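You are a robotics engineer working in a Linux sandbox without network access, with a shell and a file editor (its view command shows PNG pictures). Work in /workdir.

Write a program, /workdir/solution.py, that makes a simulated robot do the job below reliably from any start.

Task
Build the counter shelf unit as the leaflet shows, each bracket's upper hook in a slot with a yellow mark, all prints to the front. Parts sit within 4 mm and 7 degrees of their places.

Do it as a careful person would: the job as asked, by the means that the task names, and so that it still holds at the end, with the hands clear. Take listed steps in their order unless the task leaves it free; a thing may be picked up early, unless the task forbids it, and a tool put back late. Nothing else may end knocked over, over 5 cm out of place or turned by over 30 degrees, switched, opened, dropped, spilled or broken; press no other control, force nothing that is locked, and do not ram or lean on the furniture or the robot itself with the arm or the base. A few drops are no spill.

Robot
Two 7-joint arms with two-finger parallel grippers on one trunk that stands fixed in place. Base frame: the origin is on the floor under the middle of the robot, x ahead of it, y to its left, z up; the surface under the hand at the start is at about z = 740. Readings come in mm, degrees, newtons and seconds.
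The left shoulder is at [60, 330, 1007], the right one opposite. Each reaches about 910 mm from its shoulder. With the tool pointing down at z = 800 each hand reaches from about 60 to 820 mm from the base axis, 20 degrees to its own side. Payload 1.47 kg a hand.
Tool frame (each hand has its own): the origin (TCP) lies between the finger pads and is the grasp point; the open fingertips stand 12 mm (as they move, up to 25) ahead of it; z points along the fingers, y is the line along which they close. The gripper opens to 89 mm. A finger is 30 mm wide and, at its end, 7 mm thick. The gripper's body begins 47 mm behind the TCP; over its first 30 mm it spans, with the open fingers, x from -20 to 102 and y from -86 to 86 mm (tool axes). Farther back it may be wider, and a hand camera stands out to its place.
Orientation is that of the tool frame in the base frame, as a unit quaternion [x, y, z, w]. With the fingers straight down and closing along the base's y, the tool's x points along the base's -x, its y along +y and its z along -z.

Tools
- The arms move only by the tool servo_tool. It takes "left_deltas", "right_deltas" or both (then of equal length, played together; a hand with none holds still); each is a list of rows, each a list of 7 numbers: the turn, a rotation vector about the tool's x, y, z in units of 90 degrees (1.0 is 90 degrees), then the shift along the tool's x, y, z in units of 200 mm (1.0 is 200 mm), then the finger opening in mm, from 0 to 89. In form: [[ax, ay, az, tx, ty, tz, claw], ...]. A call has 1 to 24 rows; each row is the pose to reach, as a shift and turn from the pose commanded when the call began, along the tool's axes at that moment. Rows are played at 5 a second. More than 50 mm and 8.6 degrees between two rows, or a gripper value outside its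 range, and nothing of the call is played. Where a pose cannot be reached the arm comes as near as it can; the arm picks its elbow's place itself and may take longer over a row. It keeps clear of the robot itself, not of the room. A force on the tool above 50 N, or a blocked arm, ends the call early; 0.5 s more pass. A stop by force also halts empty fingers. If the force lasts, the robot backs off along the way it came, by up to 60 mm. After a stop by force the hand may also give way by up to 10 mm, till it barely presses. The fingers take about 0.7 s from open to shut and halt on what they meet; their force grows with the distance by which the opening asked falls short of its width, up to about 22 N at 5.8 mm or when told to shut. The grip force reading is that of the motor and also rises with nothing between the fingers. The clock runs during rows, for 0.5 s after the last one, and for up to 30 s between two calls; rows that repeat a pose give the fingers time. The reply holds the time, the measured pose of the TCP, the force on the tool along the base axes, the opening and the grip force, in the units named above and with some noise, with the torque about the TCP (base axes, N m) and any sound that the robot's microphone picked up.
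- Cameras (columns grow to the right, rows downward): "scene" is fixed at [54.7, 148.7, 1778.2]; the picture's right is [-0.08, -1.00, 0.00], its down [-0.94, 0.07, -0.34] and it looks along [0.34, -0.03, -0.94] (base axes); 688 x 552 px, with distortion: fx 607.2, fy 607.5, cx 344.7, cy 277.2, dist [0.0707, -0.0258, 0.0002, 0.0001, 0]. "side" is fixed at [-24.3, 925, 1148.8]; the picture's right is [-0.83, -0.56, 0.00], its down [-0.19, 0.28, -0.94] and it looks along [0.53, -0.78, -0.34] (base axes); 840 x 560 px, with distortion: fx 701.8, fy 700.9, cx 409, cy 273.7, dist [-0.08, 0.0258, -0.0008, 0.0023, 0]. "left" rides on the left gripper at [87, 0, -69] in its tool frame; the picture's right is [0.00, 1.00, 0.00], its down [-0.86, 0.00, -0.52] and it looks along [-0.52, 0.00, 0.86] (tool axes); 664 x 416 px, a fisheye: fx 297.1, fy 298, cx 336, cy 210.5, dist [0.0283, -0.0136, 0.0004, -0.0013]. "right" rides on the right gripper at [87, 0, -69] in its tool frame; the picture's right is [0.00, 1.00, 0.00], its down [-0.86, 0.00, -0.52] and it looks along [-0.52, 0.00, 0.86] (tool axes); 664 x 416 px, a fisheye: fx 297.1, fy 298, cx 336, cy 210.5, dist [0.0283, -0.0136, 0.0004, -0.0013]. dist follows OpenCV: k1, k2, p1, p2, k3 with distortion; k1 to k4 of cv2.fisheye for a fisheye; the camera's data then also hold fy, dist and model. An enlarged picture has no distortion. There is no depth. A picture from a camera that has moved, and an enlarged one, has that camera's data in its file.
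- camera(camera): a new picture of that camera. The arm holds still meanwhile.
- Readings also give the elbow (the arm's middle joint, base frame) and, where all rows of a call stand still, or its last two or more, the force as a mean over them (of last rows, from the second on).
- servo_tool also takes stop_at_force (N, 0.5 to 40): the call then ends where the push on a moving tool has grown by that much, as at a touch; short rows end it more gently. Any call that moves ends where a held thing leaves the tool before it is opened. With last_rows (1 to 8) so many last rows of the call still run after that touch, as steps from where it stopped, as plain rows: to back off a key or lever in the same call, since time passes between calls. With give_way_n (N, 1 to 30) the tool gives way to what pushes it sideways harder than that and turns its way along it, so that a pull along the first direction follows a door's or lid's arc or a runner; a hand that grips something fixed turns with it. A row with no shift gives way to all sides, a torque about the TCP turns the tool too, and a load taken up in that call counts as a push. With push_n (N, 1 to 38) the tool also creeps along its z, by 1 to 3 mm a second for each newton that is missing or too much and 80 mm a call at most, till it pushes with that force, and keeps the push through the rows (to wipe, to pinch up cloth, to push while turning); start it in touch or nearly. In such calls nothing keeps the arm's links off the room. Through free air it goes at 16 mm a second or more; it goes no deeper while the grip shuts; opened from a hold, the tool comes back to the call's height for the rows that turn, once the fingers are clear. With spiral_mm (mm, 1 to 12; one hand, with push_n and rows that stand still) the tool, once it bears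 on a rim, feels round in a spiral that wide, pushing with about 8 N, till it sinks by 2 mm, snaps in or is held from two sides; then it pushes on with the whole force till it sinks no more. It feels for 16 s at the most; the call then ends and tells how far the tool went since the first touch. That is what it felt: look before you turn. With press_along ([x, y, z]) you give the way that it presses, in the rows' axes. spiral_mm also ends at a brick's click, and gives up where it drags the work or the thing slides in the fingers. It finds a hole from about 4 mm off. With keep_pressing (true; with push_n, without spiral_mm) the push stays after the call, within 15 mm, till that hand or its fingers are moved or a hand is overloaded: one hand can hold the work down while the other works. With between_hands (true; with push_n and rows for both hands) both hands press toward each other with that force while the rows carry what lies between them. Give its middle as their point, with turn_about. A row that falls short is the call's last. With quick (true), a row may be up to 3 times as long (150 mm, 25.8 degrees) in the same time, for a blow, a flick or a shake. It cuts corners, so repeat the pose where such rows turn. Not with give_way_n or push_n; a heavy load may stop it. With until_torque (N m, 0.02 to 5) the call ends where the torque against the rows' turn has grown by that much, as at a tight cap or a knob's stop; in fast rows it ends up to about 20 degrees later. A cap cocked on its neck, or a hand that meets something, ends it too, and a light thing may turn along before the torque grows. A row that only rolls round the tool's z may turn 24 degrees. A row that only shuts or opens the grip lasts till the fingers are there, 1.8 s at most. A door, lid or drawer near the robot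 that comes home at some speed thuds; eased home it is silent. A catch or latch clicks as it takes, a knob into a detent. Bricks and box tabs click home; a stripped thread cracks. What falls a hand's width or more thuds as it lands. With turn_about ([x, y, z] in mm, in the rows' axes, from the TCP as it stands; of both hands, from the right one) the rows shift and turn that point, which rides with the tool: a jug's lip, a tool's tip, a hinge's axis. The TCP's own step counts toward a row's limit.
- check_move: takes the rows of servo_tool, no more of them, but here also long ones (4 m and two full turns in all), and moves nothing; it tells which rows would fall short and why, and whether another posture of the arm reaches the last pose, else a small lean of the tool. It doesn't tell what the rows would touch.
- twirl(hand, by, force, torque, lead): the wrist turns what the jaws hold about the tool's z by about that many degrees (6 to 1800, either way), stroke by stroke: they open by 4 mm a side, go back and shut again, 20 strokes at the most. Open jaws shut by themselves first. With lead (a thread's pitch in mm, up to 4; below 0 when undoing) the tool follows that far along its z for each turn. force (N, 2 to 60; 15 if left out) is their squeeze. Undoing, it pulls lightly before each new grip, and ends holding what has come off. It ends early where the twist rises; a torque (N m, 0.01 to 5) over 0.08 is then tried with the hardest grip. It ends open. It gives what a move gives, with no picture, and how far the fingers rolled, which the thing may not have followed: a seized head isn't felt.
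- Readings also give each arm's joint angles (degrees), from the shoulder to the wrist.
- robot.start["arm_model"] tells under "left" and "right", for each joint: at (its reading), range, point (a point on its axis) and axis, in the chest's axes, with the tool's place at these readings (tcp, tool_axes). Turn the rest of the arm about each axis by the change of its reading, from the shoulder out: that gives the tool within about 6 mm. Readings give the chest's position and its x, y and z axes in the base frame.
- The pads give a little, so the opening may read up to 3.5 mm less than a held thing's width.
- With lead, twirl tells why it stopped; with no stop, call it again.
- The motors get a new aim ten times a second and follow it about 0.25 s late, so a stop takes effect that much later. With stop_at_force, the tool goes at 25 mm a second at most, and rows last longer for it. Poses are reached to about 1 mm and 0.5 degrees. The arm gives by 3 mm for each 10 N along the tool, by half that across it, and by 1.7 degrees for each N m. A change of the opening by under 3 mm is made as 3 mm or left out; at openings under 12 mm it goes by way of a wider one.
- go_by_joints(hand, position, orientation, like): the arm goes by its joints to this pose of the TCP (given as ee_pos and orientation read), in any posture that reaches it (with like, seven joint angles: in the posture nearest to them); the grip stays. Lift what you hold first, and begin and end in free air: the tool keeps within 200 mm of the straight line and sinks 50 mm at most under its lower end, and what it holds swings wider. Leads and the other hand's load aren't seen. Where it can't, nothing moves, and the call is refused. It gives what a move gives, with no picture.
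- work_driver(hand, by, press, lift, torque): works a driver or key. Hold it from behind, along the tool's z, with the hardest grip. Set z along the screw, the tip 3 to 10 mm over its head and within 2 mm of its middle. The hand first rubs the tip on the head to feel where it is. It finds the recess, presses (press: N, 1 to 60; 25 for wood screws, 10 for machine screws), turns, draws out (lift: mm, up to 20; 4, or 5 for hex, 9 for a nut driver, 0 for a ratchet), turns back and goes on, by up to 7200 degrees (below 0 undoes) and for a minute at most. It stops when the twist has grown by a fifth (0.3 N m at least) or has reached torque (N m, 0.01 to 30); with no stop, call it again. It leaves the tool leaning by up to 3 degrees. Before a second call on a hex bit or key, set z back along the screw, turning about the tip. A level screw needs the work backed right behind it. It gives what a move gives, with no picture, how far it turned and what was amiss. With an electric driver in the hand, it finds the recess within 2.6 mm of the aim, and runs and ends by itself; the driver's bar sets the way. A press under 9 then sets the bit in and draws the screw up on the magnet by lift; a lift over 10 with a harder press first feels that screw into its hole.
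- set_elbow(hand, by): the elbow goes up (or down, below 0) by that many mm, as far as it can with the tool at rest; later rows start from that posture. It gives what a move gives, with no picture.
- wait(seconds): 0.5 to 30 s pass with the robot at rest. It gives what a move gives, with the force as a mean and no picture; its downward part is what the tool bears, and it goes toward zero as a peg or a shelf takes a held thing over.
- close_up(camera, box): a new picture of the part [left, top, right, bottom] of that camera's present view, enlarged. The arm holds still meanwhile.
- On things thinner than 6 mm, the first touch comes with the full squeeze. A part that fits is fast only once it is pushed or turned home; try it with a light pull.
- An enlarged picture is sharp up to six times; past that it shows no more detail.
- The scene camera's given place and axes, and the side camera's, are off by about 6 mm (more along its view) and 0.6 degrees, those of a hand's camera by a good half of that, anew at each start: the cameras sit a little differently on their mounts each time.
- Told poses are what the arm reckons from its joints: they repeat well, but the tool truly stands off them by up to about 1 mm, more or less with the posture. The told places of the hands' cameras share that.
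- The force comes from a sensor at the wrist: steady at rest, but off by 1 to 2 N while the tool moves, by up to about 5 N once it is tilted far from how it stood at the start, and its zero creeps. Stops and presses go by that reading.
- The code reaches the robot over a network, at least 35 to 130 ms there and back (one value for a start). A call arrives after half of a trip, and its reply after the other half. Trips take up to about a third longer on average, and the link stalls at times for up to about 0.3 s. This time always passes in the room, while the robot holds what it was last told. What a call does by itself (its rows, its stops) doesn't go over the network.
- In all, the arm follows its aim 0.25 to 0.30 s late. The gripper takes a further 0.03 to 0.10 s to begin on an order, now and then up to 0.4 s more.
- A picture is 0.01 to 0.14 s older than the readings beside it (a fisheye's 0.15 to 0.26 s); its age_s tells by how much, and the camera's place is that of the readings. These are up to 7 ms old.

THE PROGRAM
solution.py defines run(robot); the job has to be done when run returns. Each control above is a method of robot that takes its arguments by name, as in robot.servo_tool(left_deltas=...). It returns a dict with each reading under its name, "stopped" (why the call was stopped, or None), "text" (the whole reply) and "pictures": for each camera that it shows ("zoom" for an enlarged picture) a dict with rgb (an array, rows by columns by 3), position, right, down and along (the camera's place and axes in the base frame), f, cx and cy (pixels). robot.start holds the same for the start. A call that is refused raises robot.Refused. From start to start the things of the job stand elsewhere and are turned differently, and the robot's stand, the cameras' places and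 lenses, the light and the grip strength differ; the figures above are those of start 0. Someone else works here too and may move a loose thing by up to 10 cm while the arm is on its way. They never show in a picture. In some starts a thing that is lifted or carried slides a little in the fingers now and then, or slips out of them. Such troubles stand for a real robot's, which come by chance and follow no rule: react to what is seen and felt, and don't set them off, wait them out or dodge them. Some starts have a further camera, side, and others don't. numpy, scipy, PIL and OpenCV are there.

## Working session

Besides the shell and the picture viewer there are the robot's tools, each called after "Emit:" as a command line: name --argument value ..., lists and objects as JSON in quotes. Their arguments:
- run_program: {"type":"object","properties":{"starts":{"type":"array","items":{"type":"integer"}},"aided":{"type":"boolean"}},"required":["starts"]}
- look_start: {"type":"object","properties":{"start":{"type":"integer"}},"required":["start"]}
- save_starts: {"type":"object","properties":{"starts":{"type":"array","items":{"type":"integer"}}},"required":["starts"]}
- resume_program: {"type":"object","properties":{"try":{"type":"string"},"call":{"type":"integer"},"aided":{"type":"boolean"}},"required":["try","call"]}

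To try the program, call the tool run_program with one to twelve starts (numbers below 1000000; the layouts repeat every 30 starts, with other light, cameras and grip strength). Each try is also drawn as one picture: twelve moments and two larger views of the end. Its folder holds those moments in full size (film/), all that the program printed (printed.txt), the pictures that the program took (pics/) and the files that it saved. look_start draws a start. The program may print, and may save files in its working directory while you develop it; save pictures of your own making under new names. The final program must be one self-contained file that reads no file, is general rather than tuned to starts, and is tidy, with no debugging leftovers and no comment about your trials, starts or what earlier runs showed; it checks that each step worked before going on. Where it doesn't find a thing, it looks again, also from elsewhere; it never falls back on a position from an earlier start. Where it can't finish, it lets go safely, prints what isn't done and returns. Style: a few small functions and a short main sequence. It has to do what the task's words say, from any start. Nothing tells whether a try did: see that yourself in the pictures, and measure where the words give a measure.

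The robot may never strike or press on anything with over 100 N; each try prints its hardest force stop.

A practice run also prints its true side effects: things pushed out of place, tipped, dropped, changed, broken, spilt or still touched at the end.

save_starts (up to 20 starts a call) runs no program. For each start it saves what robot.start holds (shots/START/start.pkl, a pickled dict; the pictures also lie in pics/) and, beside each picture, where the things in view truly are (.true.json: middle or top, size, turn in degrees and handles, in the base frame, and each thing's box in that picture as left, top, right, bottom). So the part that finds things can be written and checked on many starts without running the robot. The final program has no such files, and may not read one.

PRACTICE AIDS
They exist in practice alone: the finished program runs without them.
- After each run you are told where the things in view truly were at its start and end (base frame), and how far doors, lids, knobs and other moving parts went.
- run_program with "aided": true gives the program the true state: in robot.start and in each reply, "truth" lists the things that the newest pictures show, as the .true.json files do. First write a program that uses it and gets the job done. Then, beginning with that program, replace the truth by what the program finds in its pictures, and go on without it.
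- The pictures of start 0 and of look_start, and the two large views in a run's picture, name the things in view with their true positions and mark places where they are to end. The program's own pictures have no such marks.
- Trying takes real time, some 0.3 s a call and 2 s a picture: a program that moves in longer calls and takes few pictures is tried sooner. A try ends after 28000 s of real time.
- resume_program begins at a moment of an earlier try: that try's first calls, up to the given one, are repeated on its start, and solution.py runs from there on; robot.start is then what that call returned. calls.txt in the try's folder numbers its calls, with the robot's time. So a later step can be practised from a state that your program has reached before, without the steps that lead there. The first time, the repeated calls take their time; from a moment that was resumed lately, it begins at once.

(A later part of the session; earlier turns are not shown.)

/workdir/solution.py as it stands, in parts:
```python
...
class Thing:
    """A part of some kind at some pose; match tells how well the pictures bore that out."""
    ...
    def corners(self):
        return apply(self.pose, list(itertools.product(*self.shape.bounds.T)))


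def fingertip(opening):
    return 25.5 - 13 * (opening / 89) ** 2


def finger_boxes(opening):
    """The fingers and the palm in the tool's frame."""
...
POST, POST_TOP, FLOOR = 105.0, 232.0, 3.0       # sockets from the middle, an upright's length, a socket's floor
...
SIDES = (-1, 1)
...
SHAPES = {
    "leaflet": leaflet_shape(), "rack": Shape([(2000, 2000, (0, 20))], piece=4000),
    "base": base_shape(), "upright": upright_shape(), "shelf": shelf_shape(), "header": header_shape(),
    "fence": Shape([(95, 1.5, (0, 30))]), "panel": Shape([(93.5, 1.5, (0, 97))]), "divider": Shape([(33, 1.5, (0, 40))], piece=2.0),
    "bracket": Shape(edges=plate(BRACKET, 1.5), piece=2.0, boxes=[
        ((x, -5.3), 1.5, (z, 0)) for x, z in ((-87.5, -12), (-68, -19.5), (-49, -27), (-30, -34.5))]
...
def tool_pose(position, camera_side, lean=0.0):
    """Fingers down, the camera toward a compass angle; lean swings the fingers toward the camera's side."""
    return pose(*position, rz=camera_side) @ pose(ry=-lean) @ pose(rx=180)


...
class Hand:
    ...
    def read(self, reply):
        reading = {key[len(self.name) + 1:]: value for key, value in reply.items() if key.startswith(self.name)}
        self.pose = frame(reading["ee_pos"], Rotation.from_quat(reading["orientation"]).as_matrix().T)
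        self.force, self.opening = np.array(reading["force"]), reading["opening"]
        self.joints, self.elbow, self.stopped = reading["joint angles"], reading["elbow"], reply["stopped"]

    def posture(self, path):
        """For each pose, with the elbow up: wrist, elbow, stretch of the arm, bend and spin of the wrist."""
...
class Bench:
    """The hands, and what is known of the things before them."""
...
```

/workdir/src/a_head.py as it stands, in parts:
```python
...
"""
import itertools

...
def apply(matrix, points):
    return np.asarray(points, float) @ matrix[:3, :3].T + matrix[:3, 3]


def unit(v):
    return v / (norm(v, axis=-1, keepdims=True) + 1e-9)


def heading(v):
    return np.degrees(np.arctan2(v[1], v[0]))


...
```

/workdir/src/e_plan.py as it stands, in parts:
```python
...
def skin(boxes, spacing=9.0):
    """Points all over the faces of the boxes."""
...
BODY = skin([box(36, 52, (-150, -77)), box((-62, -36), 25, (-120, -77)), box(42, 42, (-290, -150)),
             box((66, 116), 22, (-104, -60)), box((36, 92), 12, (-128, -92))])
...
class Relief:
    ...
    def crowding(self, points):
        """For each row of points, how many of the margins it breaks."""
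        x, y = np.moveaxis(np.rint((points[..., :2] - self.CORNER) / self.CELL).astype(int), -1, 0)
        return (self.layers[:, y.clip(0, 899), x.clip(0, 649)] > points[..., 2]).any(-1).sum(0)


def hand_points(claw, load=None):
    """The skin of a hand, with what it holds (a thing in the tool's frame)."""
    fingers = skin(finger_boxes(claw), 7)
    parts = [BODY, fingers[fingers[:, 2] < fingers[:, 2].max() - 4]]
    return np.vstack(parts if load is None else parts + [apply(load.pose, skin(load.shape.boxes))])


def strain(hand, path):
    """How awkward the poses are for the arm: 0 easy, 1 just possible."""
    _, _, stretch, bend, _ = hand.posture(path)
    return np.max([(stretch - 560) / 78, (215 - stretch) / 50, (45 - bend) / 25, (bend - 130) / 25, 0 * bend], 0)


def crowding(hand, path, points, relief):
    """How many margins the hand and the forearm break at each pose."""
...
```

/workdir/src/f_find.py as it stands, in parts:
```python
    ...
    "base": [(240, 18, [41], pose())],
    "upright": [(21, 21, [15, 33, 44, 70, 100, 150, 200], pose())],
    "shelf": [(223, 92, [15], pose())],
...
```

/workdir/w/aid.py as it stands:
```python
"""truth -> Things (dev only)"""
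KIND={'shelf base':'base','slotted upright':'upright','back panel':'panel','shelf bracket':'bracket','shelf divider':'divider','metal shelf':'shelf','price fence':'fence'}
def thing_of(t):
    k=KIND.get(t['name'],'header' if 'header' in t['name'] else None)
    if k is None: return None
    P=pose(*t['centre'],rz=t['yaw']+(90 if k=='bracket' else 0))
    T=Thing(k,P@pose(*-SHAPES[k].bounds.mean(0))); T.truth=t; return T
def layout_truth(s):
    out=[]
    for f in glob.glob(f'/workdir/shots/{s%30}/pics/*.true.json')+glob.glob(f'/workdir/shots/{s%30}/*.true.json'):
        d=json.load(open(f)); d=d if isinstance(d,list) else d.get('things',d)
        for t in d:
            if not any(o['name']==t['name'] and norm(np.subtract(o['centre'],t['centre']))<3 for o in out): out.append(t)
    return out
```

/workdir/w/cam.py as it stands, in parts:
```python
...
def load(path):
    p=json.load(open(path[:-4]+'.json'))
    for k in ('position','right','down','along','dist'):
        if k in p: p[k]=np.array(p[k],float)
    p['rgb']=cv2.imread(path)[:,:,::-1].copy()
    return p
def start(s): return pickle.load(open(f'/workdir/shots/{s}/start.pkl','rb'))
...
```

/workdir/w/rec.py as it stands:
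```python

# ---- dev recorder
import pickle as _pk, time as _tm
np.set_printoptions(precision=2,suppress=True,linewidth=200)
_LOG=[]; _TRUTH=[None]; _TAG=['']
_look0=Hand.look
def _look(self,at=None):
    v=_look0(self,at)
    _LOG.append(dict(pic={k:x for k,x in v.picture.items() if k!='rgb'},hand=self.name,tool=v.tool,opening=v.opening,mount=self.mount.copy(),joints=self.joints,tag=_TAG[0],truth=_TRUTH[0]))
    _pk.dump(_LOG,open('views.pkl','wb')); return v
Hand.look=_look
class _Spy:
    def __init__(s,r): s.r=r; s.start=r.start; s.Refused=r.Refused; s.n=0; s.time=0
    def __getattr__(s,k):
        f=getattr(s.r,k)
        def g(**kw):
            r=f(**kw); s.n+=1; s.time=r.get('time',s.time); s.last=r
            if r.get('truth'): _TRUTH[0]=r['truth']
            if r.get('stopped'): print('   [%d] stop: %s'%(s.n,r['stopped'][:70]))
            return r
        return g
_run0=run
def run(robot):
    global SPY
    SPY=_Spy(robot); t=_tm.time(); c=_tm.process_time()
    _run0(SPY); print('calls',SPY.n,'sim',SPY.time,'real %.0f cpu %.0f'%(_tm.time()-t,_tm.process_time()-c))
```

```bash
cd /workdir; sed -i 's/\[15, 33, 44, 70, 100, 150, 200\]/[15, 44, 70, 100, 150, 200]/' src/f_find.py
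cat > b.sh <<'E'
#!/bin/bash
# b.sh x1  -> experiment build; b.sh dev -> full + recorder; b.sh -> final (lines ending in #D dropped)
cd /workdir
if [ -z "$1" ]; then cat src/*.py | grep -v '#D$' > solution.py
elif [ "$1" = dev ]; then cat src/*.py w/rec.py > solution.py
else cat src/*.py w/$1.py w/rec.py > solution.py; fi
python3 -c "import ast;ast.parse(open('/workdir/solution.py').read())"; wc -l solution.py
E
cat > src/h_grasp.py <<'E'

# ---------------------------------------------------------------- grasps and seats

class Grasp:
    """Fingers that straddle a part from a point on its border, their lowest corner that deep."""

    def __init__(self, border, depth, side, lean, width, play, cost=0.0):
        tip = border @ tool_pose((0, 0, 15 * abs(np.sin(np.radians(lean))) - depth), side, lean)
        self.pose, self.depth, self.width = tip @ pose(z=-fingertip(width)), depth, width
        self.claw, self.cost = min(width + play, 89.0), cost + abs(lean) / 25


def grasps_from_above(kind):
    """The grasps with which a part can be set into its place."""
    top = SHAPES[kind].bounds[1, 2]
    if kind == "upright":
        return [Grasp(pose(z=top), 38, side, lean, 34 if side % 180 else 20, 26, 0.5 * bool(side % 180))
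                for side in (0, 90, 180, 270) for lean in range(-20, 31, 10)]
    if kind == "shelf":
        return [Grasp(pose(0, y, 30), 14, side, lean, 80, 9, -y / 20)
                for y in (0, -8, -15) for side in (90, 270) for lean in range(-20, 21, 5)]
    depth, middle, shifts, steepest = {
        "fence": (12.5, 0, (0, -20, 20), 20), "divider": (21, 0, (0, -10, 10), 40), "bracket": (22, -42, (0, -10, -20), 40),
        "panel": (32, 0, (0, -15, 15, -30, 30), 40), "header": (32, 0, (0, -20, 20, -40, 40), 40)}[kind]
    return [Grasp(pose(middle + x, 0, top), depth, side, lean, 4 if kind == "header" else 3, 13 if depth < 30 else 24, abs(x) / 25)
            for x in shifts for side in (0, 180) for lean in range(-steepest, steepest + 1, 5)]


class Seat:
    """A part's place: a pose over one carrier or between two, and the way in as shifts from that pose."""

    def __init__(self, name, carriers, offset, way, height=0.0):
        self.name, self.kind, self.carriers, self.offset, self.height = name, name.split()[-1], carriers, offset, height
        self.way = [np.array(shift, float) for shift in way]
        self.part = None

    def pose(self):
        points = [apply(t.pose, (0, 0, self.height)) for t in self.carriers]
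        along = points[1] - points[0] if len(points) > 1 else self.carriers[0].pose[:3, 0]
        return pose(*np.mean(points, 0), rz=heading(along)) @ self.offset

    def turns(self):
        return (0, 180) if self.kind in ("panel", "divider") else (0,)

    def tool(self, load, shift=(0, 0, 0), turn=0):
        """The tool's pose that brings a load, given in the tool's frame, to the seat."""
        return self.pose() @ pose(*shift, rz=turn) @ inv(load)

    def outside(self):
        """The shift at which the hand waits before it goes in."""
        return self.way[0] + 25 * unit(self.way[0] - (self.way[1] if len(self.way) > 1 else 0))


def burden(hand, poses, claw, relief):
    """The cost of holding the hand at these poses; infinite if it cannot."""
    effort, spin = strain(hand, poses).max(), np.abs(hand.posture(poses)[4]).max()
    if effort > 1:
        return np.inf
    broken = crowding(hand, poses, hand_points(claw, tips=False), relief).max()
    tips = crowding(hand, poses, hand_points(claw), relief).max()
    return np.inf if tips == 3 else 3 * effort ** 3 + (0, 0.2, 1.5, 9)[broken] + max(0, spin - 150) / 30


def taking_cost(hand, part, grasp, relief):
    tool = part.pose @ grasp.pose
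    return burden(hand, [tool, tool @ pose(z=-70), pose(z=35) @ tool], grasp.claw, relief)


def setting_cost(hand, seat, grasp, relief):
    """The cost of the better way round for setting a part into its seat, and that turn."""
    def cost(turn):
        poses = [seat.tool(inv(grasp.pose), shift, turn) for shift in (seat.outside(), *seat.way, (0, 0, 0))]
        return burden(hand, [*poses, poses[-1] @ pose(z=-50)], grasp.claw, relief)

    return min((cost(turn), turn) for turn in seat.turns())


def direct_plan(bench, parts, seat):
    """The cheapest part, hand, grasp and turn that serve both for taking and for setting."""
    relief, plans = bench.relief(), []
    settings = [(hand, grasp, *setting_cost(hand, seat, grasp, relief))
                for hand in bench.hands for grasp in grasps_from_above(seat.kind)]
    for part in parts:
        relief = bench.relief(part)
        for hand, grasp, cost, turn in settings:
            if cost < np.inf:
                plans.append((cost + grasp.cost + taking_cost(hand, part, grasp, relief), part, hand, grasp, turn))
    return min(plans, key=lambda plan: plan[0], default=(np.inf,))
E
python3 - <<'E'
s=open('src/e_plan.py').read()
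a=s.index('def hand_points('); b=s.index('def strain')
s=s[:a]+'''@functools.cache
def bare_hand(claw, spared):
    fingers = skin(finger_boxes(claw), 7)
    return np.vstack([BODY, fingers[fingers[:, 2] < fingertip(claw) - spared]])


def hand_points(claw, load=None, tips=True):
    """The skin of a hand, with what it holds (a thing in the tool's frame)."""
    points = bare_hand(claw, 4 if tips else 45)
    return points if load is None else np.vstack([points, apply(load.pose, skin(load.shape.boxes))])


'''+s[b:]
open('src/e_plan.py','w').write(s)
s=open('src/a_head.py').read()
s=s.replace('import itertools','import functools\nimport itertools')
open('src/a_head.py','w').write(s)
E
cat > src/j_job.py <<'E'

# ---------------------------------------------------------------- the job

def leaflet(bench):
    """The seats in the leaflet's order; each is worked out once those before it are filled."""
    def drop(depth):
        return [(0, 0, depth + 3)]

    base = bench.built[0]
    yield Seat("bottom fence", [base], pose(0, -104.9, 19.2), drop(16))
    sockets = [Seat(f"{name} upright", [base], pose(side * POST, 0, FLOOR), drop(40)) for side, name in zip(SIDES, ("left", "right"))]
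    yield from sockets
    posts = [seat.part for seat in sockets]
    for name, depth in (("lower", 192), ("upper", 95)):
        yield Seat(f"{name} panel", posts, pose(z=-depth), drop(depth), POST_TOP)
    for name, slot in zip(("lower", "upper"), marked_slots(bench, posts)):
        for side, post in zip(("left", "right"), posts):
            yield Seat(f"{name} {side} bracket", [post], pose(0, -10, 5.8, rz=90), [(-13, 0, 7.4), (0, 0, 7.4)], slot)
        shelf = Seat(f"{name} shelf", posts, pose(0, -57.5, -6.2), drop(12), slot)
        yield shelf
        yield Seat(f"{name} fence", [shelf.part], pose(0, -40.9, 14.6), drop(16))
        for side, x in (("left", -35), ("right", 35)):
            yield Seat(f"{name} {side} divider", [shelf.part], pose(x, 2.5, 14.6, rz=90), drop(16))
    yield Seat("header", posts, pose(z=-12), drop(12), POST_TOP)
E
cat > w/plan30.py <<'E'
exec(open('/workdir/w/dev.py').read()); exec(open('/workdir/w/aid.py').read())
import time
class Rb: pass
def marked_slots(b,p): return 104,192
def make(s):
    r=Rb(); r.start=pickle.load(open(f'/workdir/shots/{s}/start.pkl','rb')); b=Bench(r)
    T=[thing_of(t) for t in layout_truth(s)]
    f=[t for t in T if t.kind=='fence'][0]; T+=[Thing('fence',f.pose@pose(y=d)) for d in (-43,43)]
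    b.built=[t for t in T if t.kind=='base']; b.loose=[t for t in T if t.kind!='base']; m=b.built[0].middle()
    x=max(m[0]+150,max(t.corners()[:,0].max() for t in T if abs(t.middle()[1]-m[1])<230)+10)
    b.fixed=[Thing('leaflet',pose(x,m[1],740,rz=-90))]; b.area=np.vstack([t.corners() for t in T]); return b
if __name__=='__main__':
  for s in map(int,sys.argv[1].split(',')):
    b=make(s); line=''; t0=time.time()
    for seat in leaflet(b):
        parts=[t for t in b.loose if t.kind==seat.kind]
        if parts:
            p=direct_plan(b,parts,seat)
            if p[0]<np.inf: line+=' %s%s%.0f'%(seat.kind[0],p[2].name[0].upper(),p[0]); b.loose.remove(p[1])
            else:
                r=b.relief(); line+=' [%s set %s]'%(seat.name,['%.0f'%min(setting_cost(h,seat,g,r)[0] for g in grasps_from_above(seat.kind)) for h in b.hands]); b.loose.remove(parts[0])
        else:
            r=b.relief(); line+=' hdr%s'%(['%.0f'%min(setting_cost(h,seat,g,r)[0] for g in grasps_from_above(seat.kind)) for h in b.hands])
        seat.part=Thing(seat.kind,seat.pose()); b.built.append(seat.part)
    print(s,'%d'%heading(b.built[0].pose[:2,0]),line,'%.0fs'%(time.time()-t0),flush=True)
E
export OMP_NUM_THREADS=1; (python3 w/plan30.py $(seq -s, 0 14) > pics/a.txt & python3 w/plan30.py $(seq -s, 15 29) > pics/b.txt; wait); cat pics/a.txt pics/b.txt
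```

```text
0 8  fL0 uR1 uL2 [lower panel set ['inf', 'inf']] pL0 [lower left bracket set ['0', '0']] [lower right bracket set ['0', '1']] sL4 fL0 dL1 dL1 bR0 bL1 sL1 fL0 dL1 dL1 hdr['0', '0'] 17s
1 -180  fL0 uL1 uR1 [lower panel set ['inf', 'inf']] pL0 [lower left bracket set ['0', 'inf']] [lower right bracket set ['0', 'inf']] sL3 fL0 dL1 dL3 bL1 bL1 sL1 fL0 dL1 dL1 hdr['0', '0'] 13s
2 -92  fL0 uL0 uL1 [lower panel set ['inf', 'inf']] pL0 [lower left bracket set ['2', '1']] [lower right bracket set ['1', '0']] sL4 fL0 dR2 dR1 bL1 bR0 sL1 fL0 dL1 dL1 hdr['0', '0'] 15s
3 -6  fL0 uL0 uL2 [lower panel set ['inf', 'inf']] pL0 [lower left bracket set ['0', '0']] [lower right bracket set ['inf', '0']] sL4 fL0 dL1 dR1 bR0 bL3 sL1 fL0 dL0 dL1 hdr['0', '0'] 15s
4 -88  fL0 uL1 uR2 [lower panel set ['inf', 'inf']] pL0 [lower left bracket set ['1', '0']] [lower right bracket set ['0', '0']] sL4 fL0 dR1 dR1 bL0 bR2 sL1 fL2 dL0 dR0 hdr['0', '0'] 16s
5 -88  fL0 uL0 uL1 [lower panel set ['inf', 'inf']] pL0 [lower left bracket set ['1', '0']] [lower right bracket set ['0', '0']] sL4 fL0 dR1 dR1 bL1 bR0 sL1 fL0 dL1 dL1 hdr['0', '0'] 16s
6 -94  fL0 uL4 uR2 [lower panel set ['inf', 'inf']] pL2 [lower left bracket set ['1', '3']] [lower right bracket set ['0', '0']] sL3 fL0 dL2 dL2 bL1 bL1 sL1 fL0 dL1 dL1 hdr['0', '1'] 11s
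7 6  fL0 uR1 uL2 [lower panel set ['inf', 'inf']] pL0 [lower left bracket set ['0', '0']] [lower right bracket set ['0', '1']] sL1 fL0 dL1 dL1 bR1 bL1 sL0 fL0 dL1 dL1 hdr['0', '0'] 16s
8 -87  fL0 uR1 uR0 [lower panel set ['inf', 'inf']] pL1 [lower left bracket set ['1', '0']] [lower right bracket set ['0', '0']] sL4 fL0 dR1 dR2 bL1 bR1 sL1 fL0 dL0 dR0 hdr['0', '0'] 18s
9 -89  fL0 uL0 uR0 [lower panel set ['inf', 'inf']] pL0 [lower left bracket set ['1', '0']] [lower right bracket set ['0', '0']] sL2 fL0 dR1 dR1 bL1 bR1 sL1 fL0 dR0 dR1 hdr['0', '0'] 21s
10 -82  fL0 uL0 uR0 [lower panel set ['inf', 'inf']] pL0 bR3 bL3 sL4 fL0 dR1 dR1 bL1 bR0 sL1 fL0 dL0 dR0 hdr['0', '0'] 19s
11 -90  fR2 uL0 uR1 [lower panel set ['inf', 'inf']] pL0 [lower left bracket set ['1', '0']] [lower right bracket set ['0', '0']] sL4 fL0 dR1 dR1 bL1 bR0 sL1 fL0 dL1 dR0 hdr['0', '0'] 18s
12 -90  fL0 uL0 uR1 [lower panel set ['inf', 'inf']] pL0 [lower left bracket set ['1', '0']] [lower right bracket set ['0', '0']] sL4 fL0 dR1 dR1 bL1 bR1 sL1 fL2 dL1 dR0 hdr['0', '0'] 20s
13 3  fL0 uL0 uL1 [lower panel set ['inf', 'inf']] pL0 [lower left bracket set ['0', '0']] [lower right bracket set ['1', '0']] sL4 fL0 dR1 dR1 bR1 bL1 sL1 fL0 dR0 dL1 hdr['0', '0'] 18s
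14 -92  fL0 uL1 uR1 [lower panel set ['inf', 'inf']] pL1 [lower left bracket set ['1', '0']] [lower right bracket set ['0', '0']] sL4 fL0 dR1 dR2 bL1 bR1 sL1 fL2 dL0 dR0 hdr['0', '0'] 18s
15 -89  fL0 uL0 uR0 [lower panel set ['inf', 'inf']] pL0 bR5 [lower right bracket set ['0', '0']] sL4 fL0 dR1 dR1 bL1 bR0 sL1 fL0 dL0 dL0 hdr['0', '0'] 17s
16 -102  fL0 uL0 uR1 [lower panel set ['inf', 'inf']] pL0 [lower left bracket set ['2', '1']] [lower right bracket set ['1', '0']] sL5 fL0 dL2 dR1 bL2 bR1 sL1 fL0 dL1 dR1 hdr['0', '0'] 16s
17 -85  fL0 uL1 uR1 [lower panel set ['inf', 'inf']] pL0 [lower left bracket set ['1', '0']] [lower right bracket set ['0', '0']] sL4 fL0 dR1 dR1 bL1 bR1 sL1 fL0 dL1 dR0 hdr['0', '0'] 18s
18 -35  fL0 uL2 uL2 [lower panel set ['inf', 'inf']] pL0 [lower left bracket set ['0', '1']] [lower right bracket set ['0', '0']] sL4 fL0 dL1 dL1 bL1 bL2 sL0 fL0 dL1 dL1 hdr['0', 'inf'] 15s
19 -82  fL0 uL0 uR1 [lower panel set ['inf', 'inf']] pL0 [lower left bracket set ['1', '0']] [lower right bracket set ['0', '0']] sL4 fL0 dR1 dL1 bL1 bR1 sL1 fL0 dL0 dR0 hdr['0', '0'] 17s
20 -86  fL0 uL0 uR1 [lower panel set ['inf', 'inf']] pL0 [lower left bracket set ['1', '0']] [lower right bracket set ['0', '0']] sL4 fL0 dR2 dR2 bL1 bR1 sL1 fL0 dL1 dR0 hdr['0', '0'] 19s
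21 -179  fL0 uL1 uR0 [lower panel set ['inf', 'inf']] pL0 [lower left bracket set ['0', 'inf']] [lower right bracket set ['0', '0']] sL5 fL0 dL1 dL2 bL1 bR1 sL1 fL0 dL1 dR1 hdr['0', '0'] 17s
22 62  fL0 uL1 uL1 [lower panel set ['inf', 'inf']] pL0 [lower left bracket set ['0', '1']] [lower right bracket set ['inf', 'inf']] sL3 fL0 dL1 dL1 bR1 bL2 sL1 fL0 dL1 dL1 hdr['0', '0'] 13s
23 -76  fL0 [left upright set ['0', '1']] [right upright set ['0', '0']] [lower panel set ['inf', 'inf']] pL1 [lower left bracket set ['0', '0']] [lower right bracket set ['0', '1']] sL4 fL0 dL1 dL1 bL0 bR1 sL1 fL0 dL0 dR1 hdr['0', 'inf'] 14s
24 -89  fL0 uL1 uR1 [lower panel set ['inf', 'inf']] pL0 [lower left bracket set ['1', '0']] [lower right bracket set ['0', '0']] sL5 fL0 dR1 dR1 bL1 bR0 sL1 fL0 dL0 dL0 hdr['0', '0'] 16s
25 -179  fL0 uL1 uR1 [lower panel set ['inf', 'inf']] pL0 [lower left bracket set ['0', 'inf']] [lower right bracket set ['0', '4']] sL3 fL0 dL1 dL2 bL3 bL1 sL0 fL0 dL1 dL1 hdr['0', '0'] 13s
26 20  fL0 uL0 uR4 [lower panel set ['inf', 'inf']] pL1 [lower left bracket set ['0', '0']] [lower right bracket set ['1', '4']] sL5 fL0 dR1 dL1 bL1 bL1 sL1 fL0 dL1 dL1 hdr['0', '0'] 17s
27 -90  fL0 uL0 uL1 [lower panel set ['inf', 'inf']] pL0 [lower left bracket set ['2', '2']] [lower right bracket set ['1', '0']] sL3 fL0 dL3 dR1 bL1 bR0 sL1 fL2 dL1 dL2 hdr['0', '0'] 14s
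28 -83  fL0 uL3 [right upright set ['2', '2']] [lower panel set ['inf', 'inf']] [upper panel set ['inf', 'inf']] [lower left bracket set ['1', '1']] [lower right bracket set ['0', '0']] sL2 fL0 dL1 dL2 bL1 bR4 sL4 fL1 dL1 dL2 hdr['inf', 'inf'] 9s
29 -87  fL0 uL1 uR0 [lower panel set ['inf', 'inf']] pL0 [lower left bracket set ['1', '0']] [lower right bracket set ['0', '0']] sL4 fL0 dR1 dR1 bL1 bR1 sL1 fL0 dR1 dR0 hdr['0', '0'] 18s
```

```bash
cd /workdir; ls; cat b.sh; wc -l src/*; cat src/a_head.py src/b_shapes.py
```

```text
b.sh
pics
runs
shots
solution.py
src
start0
w
#!/bin/bash
# b.sh x1  -> experiment build; b.sh dev -> full + recorder; b.sh -> final (lines ending in #D dropped)
cd /workdir
if [ -z "$1" ]; then cat src/*.py | grep -v '#D$' > solution.py
elif [ "$1" = dev ]; then cat src/*.py w/rec.py > solution.py
else cat src/*.py w/$1.py w/rec.py > solution.py; fi
python3 -c "import ast;ast.parse(open('/workdir/solution.py').read())"; wc -l solution.py
   60 src/a_head.py
  138 src/b_shapes.py
  175 src/c_fit.py
  133 src/d_hand.py
  108 src/e_plan.py
  160 src/f_find.py
  107 src/g_bench.py
   88 src/h_grasp.py
   24 src/j_job.py
  993 total
"""Build the counter shelf unit of the leaflet.

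Every part is found with the hand cameras by fitting its edges, taken, carried along a
checked path, felt into its place and looked at again.  Lengths are in mm, angles in degrees.
Poses are 4 x 4 matrices; a part's own x runs along it, y to its back and z up.
"""
import functools
import itertools

import cv2
import numpy as np
from numpy.linalg import inv, norm
from scipy.optimize import least_squares
from scipy.spatial.transform import Rotation

TABLE = 740.0
RANDOM = np.random.default_rng(0)


class Trouble(Exception):
    """A step did not work."""


# ---------------------------------------------------------------- poses

def pose(x=0.0, y=0.0, z=0.0, rx=0.0, ry=0.0, rz=0.0):
    """A shift and a rotation vector as a matrix."""
    matrix = np.eye(4)
    matrix[:3, :3] = cv2.Rodrigues(np.radians([rx, ry, rz]))[0]
    matrix[:3, 3] = x, y, z
    return matrix


def vector(matrix):
    """The six numbers that pose() takes."""
    return np.r_[matrix[:3, 3], Rotation.from_matrix(matrix[:3, :3]).as_rotvec(degrees=True)]


def frame(origin, axes):
    matrix = np.eye(4)
    matrix[:3, :3] = np.transpose(axes)
    matrix[:3, 3] = origin
    return matrix


def apply(matrix, points):
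    return np.asarray(points, float) @ matrix[:3, :3].T + matrix[:3, 3]


def unit(v):
    return v / (norm(v, axis=-1, keepdims=True) + 1e-9)


def heading(v):
    return np.degrees(np.arctan2(v[1], v[0]))


def wrapped(angle):
    return (angle + 180) % 360 - 180


# ---------------------------------------------------------------- shapes

def box(x, y, z):
    """A box from its three ranges; a single number is a range about zero."""
    return np.transpose([(-r, r) if np.isscalar(r) else sorted(r) for r in (x, y, z)]).astype(float)


def loop(*corners):
    return [(a, b) for a, b in zip(corners, corners[1:] + corners[:1])]


def rim(x, y, z):
    """The edges of a level rectangle."""
    (x0, y0, _), (x1, y1, _) = box(x, y, 0)
    return loop((x0, y0, z), (x1, y0, z), (x1, y1, z), (x0, y1, z))


def wires(x, y, z):
    """The twelve edges of a box."""
    low, high = rim(x, y, z[0]), rim(x, y, z[1])
    return low + high + [(a[0], b[0]) for a, b in zip(low, high)]


def about(middle, half):
    return middle - half, middle + half


def plate(outline, half):
    """The edges of an upright plate with an outline in x and z."""
    faces = [loop(*[(x, y, z) for x, z in outline]) for y in (-half, half)]
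    return faces[0] + faces[1] + [(a[0], b[0]) for a, b in zip(*faces)]


class Shape:
    """Boxes that hide and obstruct, and edges, cut into short pieces, that show in pictures."""

    def __init__(self, blocks=(), boxes=(), edges=(), piece=3.0):
        self.boxes = np.array([box(*b) for b in (*blocks, *boxes)])
        pieces = []
        for a, b in [*edges, *(e for block in blocks for e in wires(*block))]:
            stops = np.linspace(a, b, max(1, round(norm(np.subtract(b, a)) / piece)) + 1)
            pieces += zip(stops[:-1], stops[1:])
        self.edges = np.array(pieces)
        self.bounds = np.array([self.boxes[:, 0].min(0), self.boxes[:, 1].max(0)])


class Thing:
    """A part of some kind at some pose; match tells how well the pictures bore that out."""

    def __init__(self, kind, place):
        self.kind, self.shape, self.pose, self.match = kind, SHAPES[kind], place, 0.0

    def middle(self):
        return apply(self.pose, self.shape.bounds.mean(0))

    def corners(self):
        return apply(self.pose, list(itertools.product(*self.shape.bounds.T)))


def fingertip(opening):
    return 25.5 - 13 * (opening / 89) ** 2


def finger_boxes(opening):
    """The fingers and the palm in the tool's frame."""
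    tip, gap = fingertip(opening), opening / 2
    boxes = [box(24, 52, (-77, -46))]
    for side in (-1, 1):
        boxes += [box(16, (side * gap, side * (gap + 9)), (tip - 20, tip)),
                  box(16, (side * gap, side * (gap + 16)), (tip - 46, tip - 15)),
                  box(14, (side * 0.3 * gap, side * (0.75 * gap + 52)), (-50, tip - 46))]
    return np.array(boxes)


CAMERA = frame((87, 0, -69), [(0, 1, 0), (-0.8555, 0, -0.5178), (-0.5178, 0, 0.8555)])
POST, POST_TOP, FLOOR = 105.0, 232.0, 3.0       # sockets from the middle, an upright's length, a socket's floor
SLOTS = 60.0 + 22.0 * np.arange(8)              # the slots' middles over an upright's foot
SIDES = (-1, 1)
BRACKET = [(-87.5, 0), (-7.5, 0), (-5.3, -2.2), (-5.3, -6), (0, -6), (0, -7), (7, -7), (9, -9), (9, -19.3),
           (3.5, -19.3), (3.5, -13.8), (0, -13.8), (0, -29), (7, -29), (9, -31), (9, -41.3), (3.5, -41.3),
           (3.5, -35.8), (0, -35.8), (0, -41.8), (-12, -41.8), (-87.5, -12)]


def channel(x, y, floor):
    """Boxes and edges of a funnel-mouthed channel with the given outer ranges."""
    (x0, y0, _), (x1, y1, _) = box(x, y, 0)
    mouth = floor + 15.6
    slot = rim((x0 + 3.4, x1 - 3.4), (y0 + 3.4, y1 - 3.4), mouth - 3)
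    walls = [(x, (y0, y0 + 1)), (x, (y1 - 1, y1)), ((x0, x0 + 1), y), ((x1 - 1, x1), y)]
    return [(x, y, (floor, mouth - 3))] + [(*wall, (floor, mouth)) for wall in walls], rim(x, y, mouth) + slot


def base_shape():
    boxes, edges = channel(99.8, about(-104.9, 5.15), 19.2)
    blocks = [(90, 7.7, (FLOOR, 43))] + [(about(s * POST, 14.85), 14.85, (FLOOR, 43)) for s in SIDES]
    edges += rim(124.6, (-112.5, -17.4), 19) + [e for s in SIDES for e in rim(about(s * POST, 10.2), 10.2, 43)]
    return Shape(blocks, boxes + [(124.6, (-112.5, -17.4), (0, 19)), (125, (-114, 16), (0, FLOOR))], edges)


def upright_shape():
    lips = [((s * 10, s * 17), (t * 2.4, t * 5), (40, POST_TOP)) for s in SIDES for t in SIDES]
    slots = [e for z in SLOTS for e in loop(*[(x, -10, z + h) for x, h in ((-2.5, -8), (2.5, -8), (2.5, 8), (-2.5, 8))])]
    return Shape([(10, 10, (0, POST_TOP)), *lips], edges=rim(7.35, 7.35, POST_TOP) + slots, piece=4.0)


def shelf_shape():
    boxes, edges = [(111.4, 45.8, (0, 14.6))], []
    for x, y in [(99.8, (-45.8, -36))] + [(about(s * 35, 5.05), (-36, 41)) for s in SIDES]:
        boxes, edges = (a + b for a, b in zip((boxes, edges), channel(x, y, 14.5)))
    edges += [((s * 111.4, -45.8, 0), (s * 111.4, 45.8, 0)) for s in SIDES] + rim(111.4, 45.8, 14.6)
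    return Shape([(99.9, (42.9, 45.9), (14.6, 33.8))], boxes, edges)


def header_shape():
    feet = [(about(s * POST, r), r, z) for s in SIDES for r, z in ((10, (12, 17)), (6.5, (0, 12)))]
    return Shape([(120, 2, (17, 72)), *feet])


def leaflet_shape():
    """An A3 sheet that leans back by 30 degrees, with the lines between its pictures."""
    def spot(x, up):
        return x, up * 0.5, up * 0.866

    edges = [(spot(x, 17), spot(x, 273)) for x in (-200, -100, 0, 100, 200)]
    edges += [(spot(-200, up), spot(200, up)) for up in (17, 102, 188, 273)]
    edges += loop(spot(-210, 8), spot(210, 8), spot(210, 305), spot(-210, 305))
    return Shape((), [(210, (up * 0.5 + 1, 155), (0, up * 0.866)) for up in range(20, 310, 15)], edges, 12.0)


SHAPES = {
    "leaflet": leaflet_shape(), "rack": Shape([(2000, 2000, (0, 20))], piece=4000),
    "base": base_shape(), "upright": upright_shape(), "shelf": shelf_shape(), "header": header_shape(),
    "fence": Shape([(95, 1.5, (0, 30))]), "panel": Shape([(93.5, 1.5, (0, 97))]), "divider": Shape([(33, 1.5, (0, 40))], piece=2.0),
    "bracket": Shape(edges=plate(BRACKET, 1.5), piece=2.0, boxes=[
        ((x, -5.3), 1.5, (z, 0)) for x, z in ((-87.5, -12), (-68, -19.5), (-49, -27), (-30, -34.5))]
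        + [((-12, 0), 1.5, (-41.8, -6)), ((0, 9), 1.5, (-19.3, -7)), ((0, 9), 1.5, (-41.3, -29))]),
}
```

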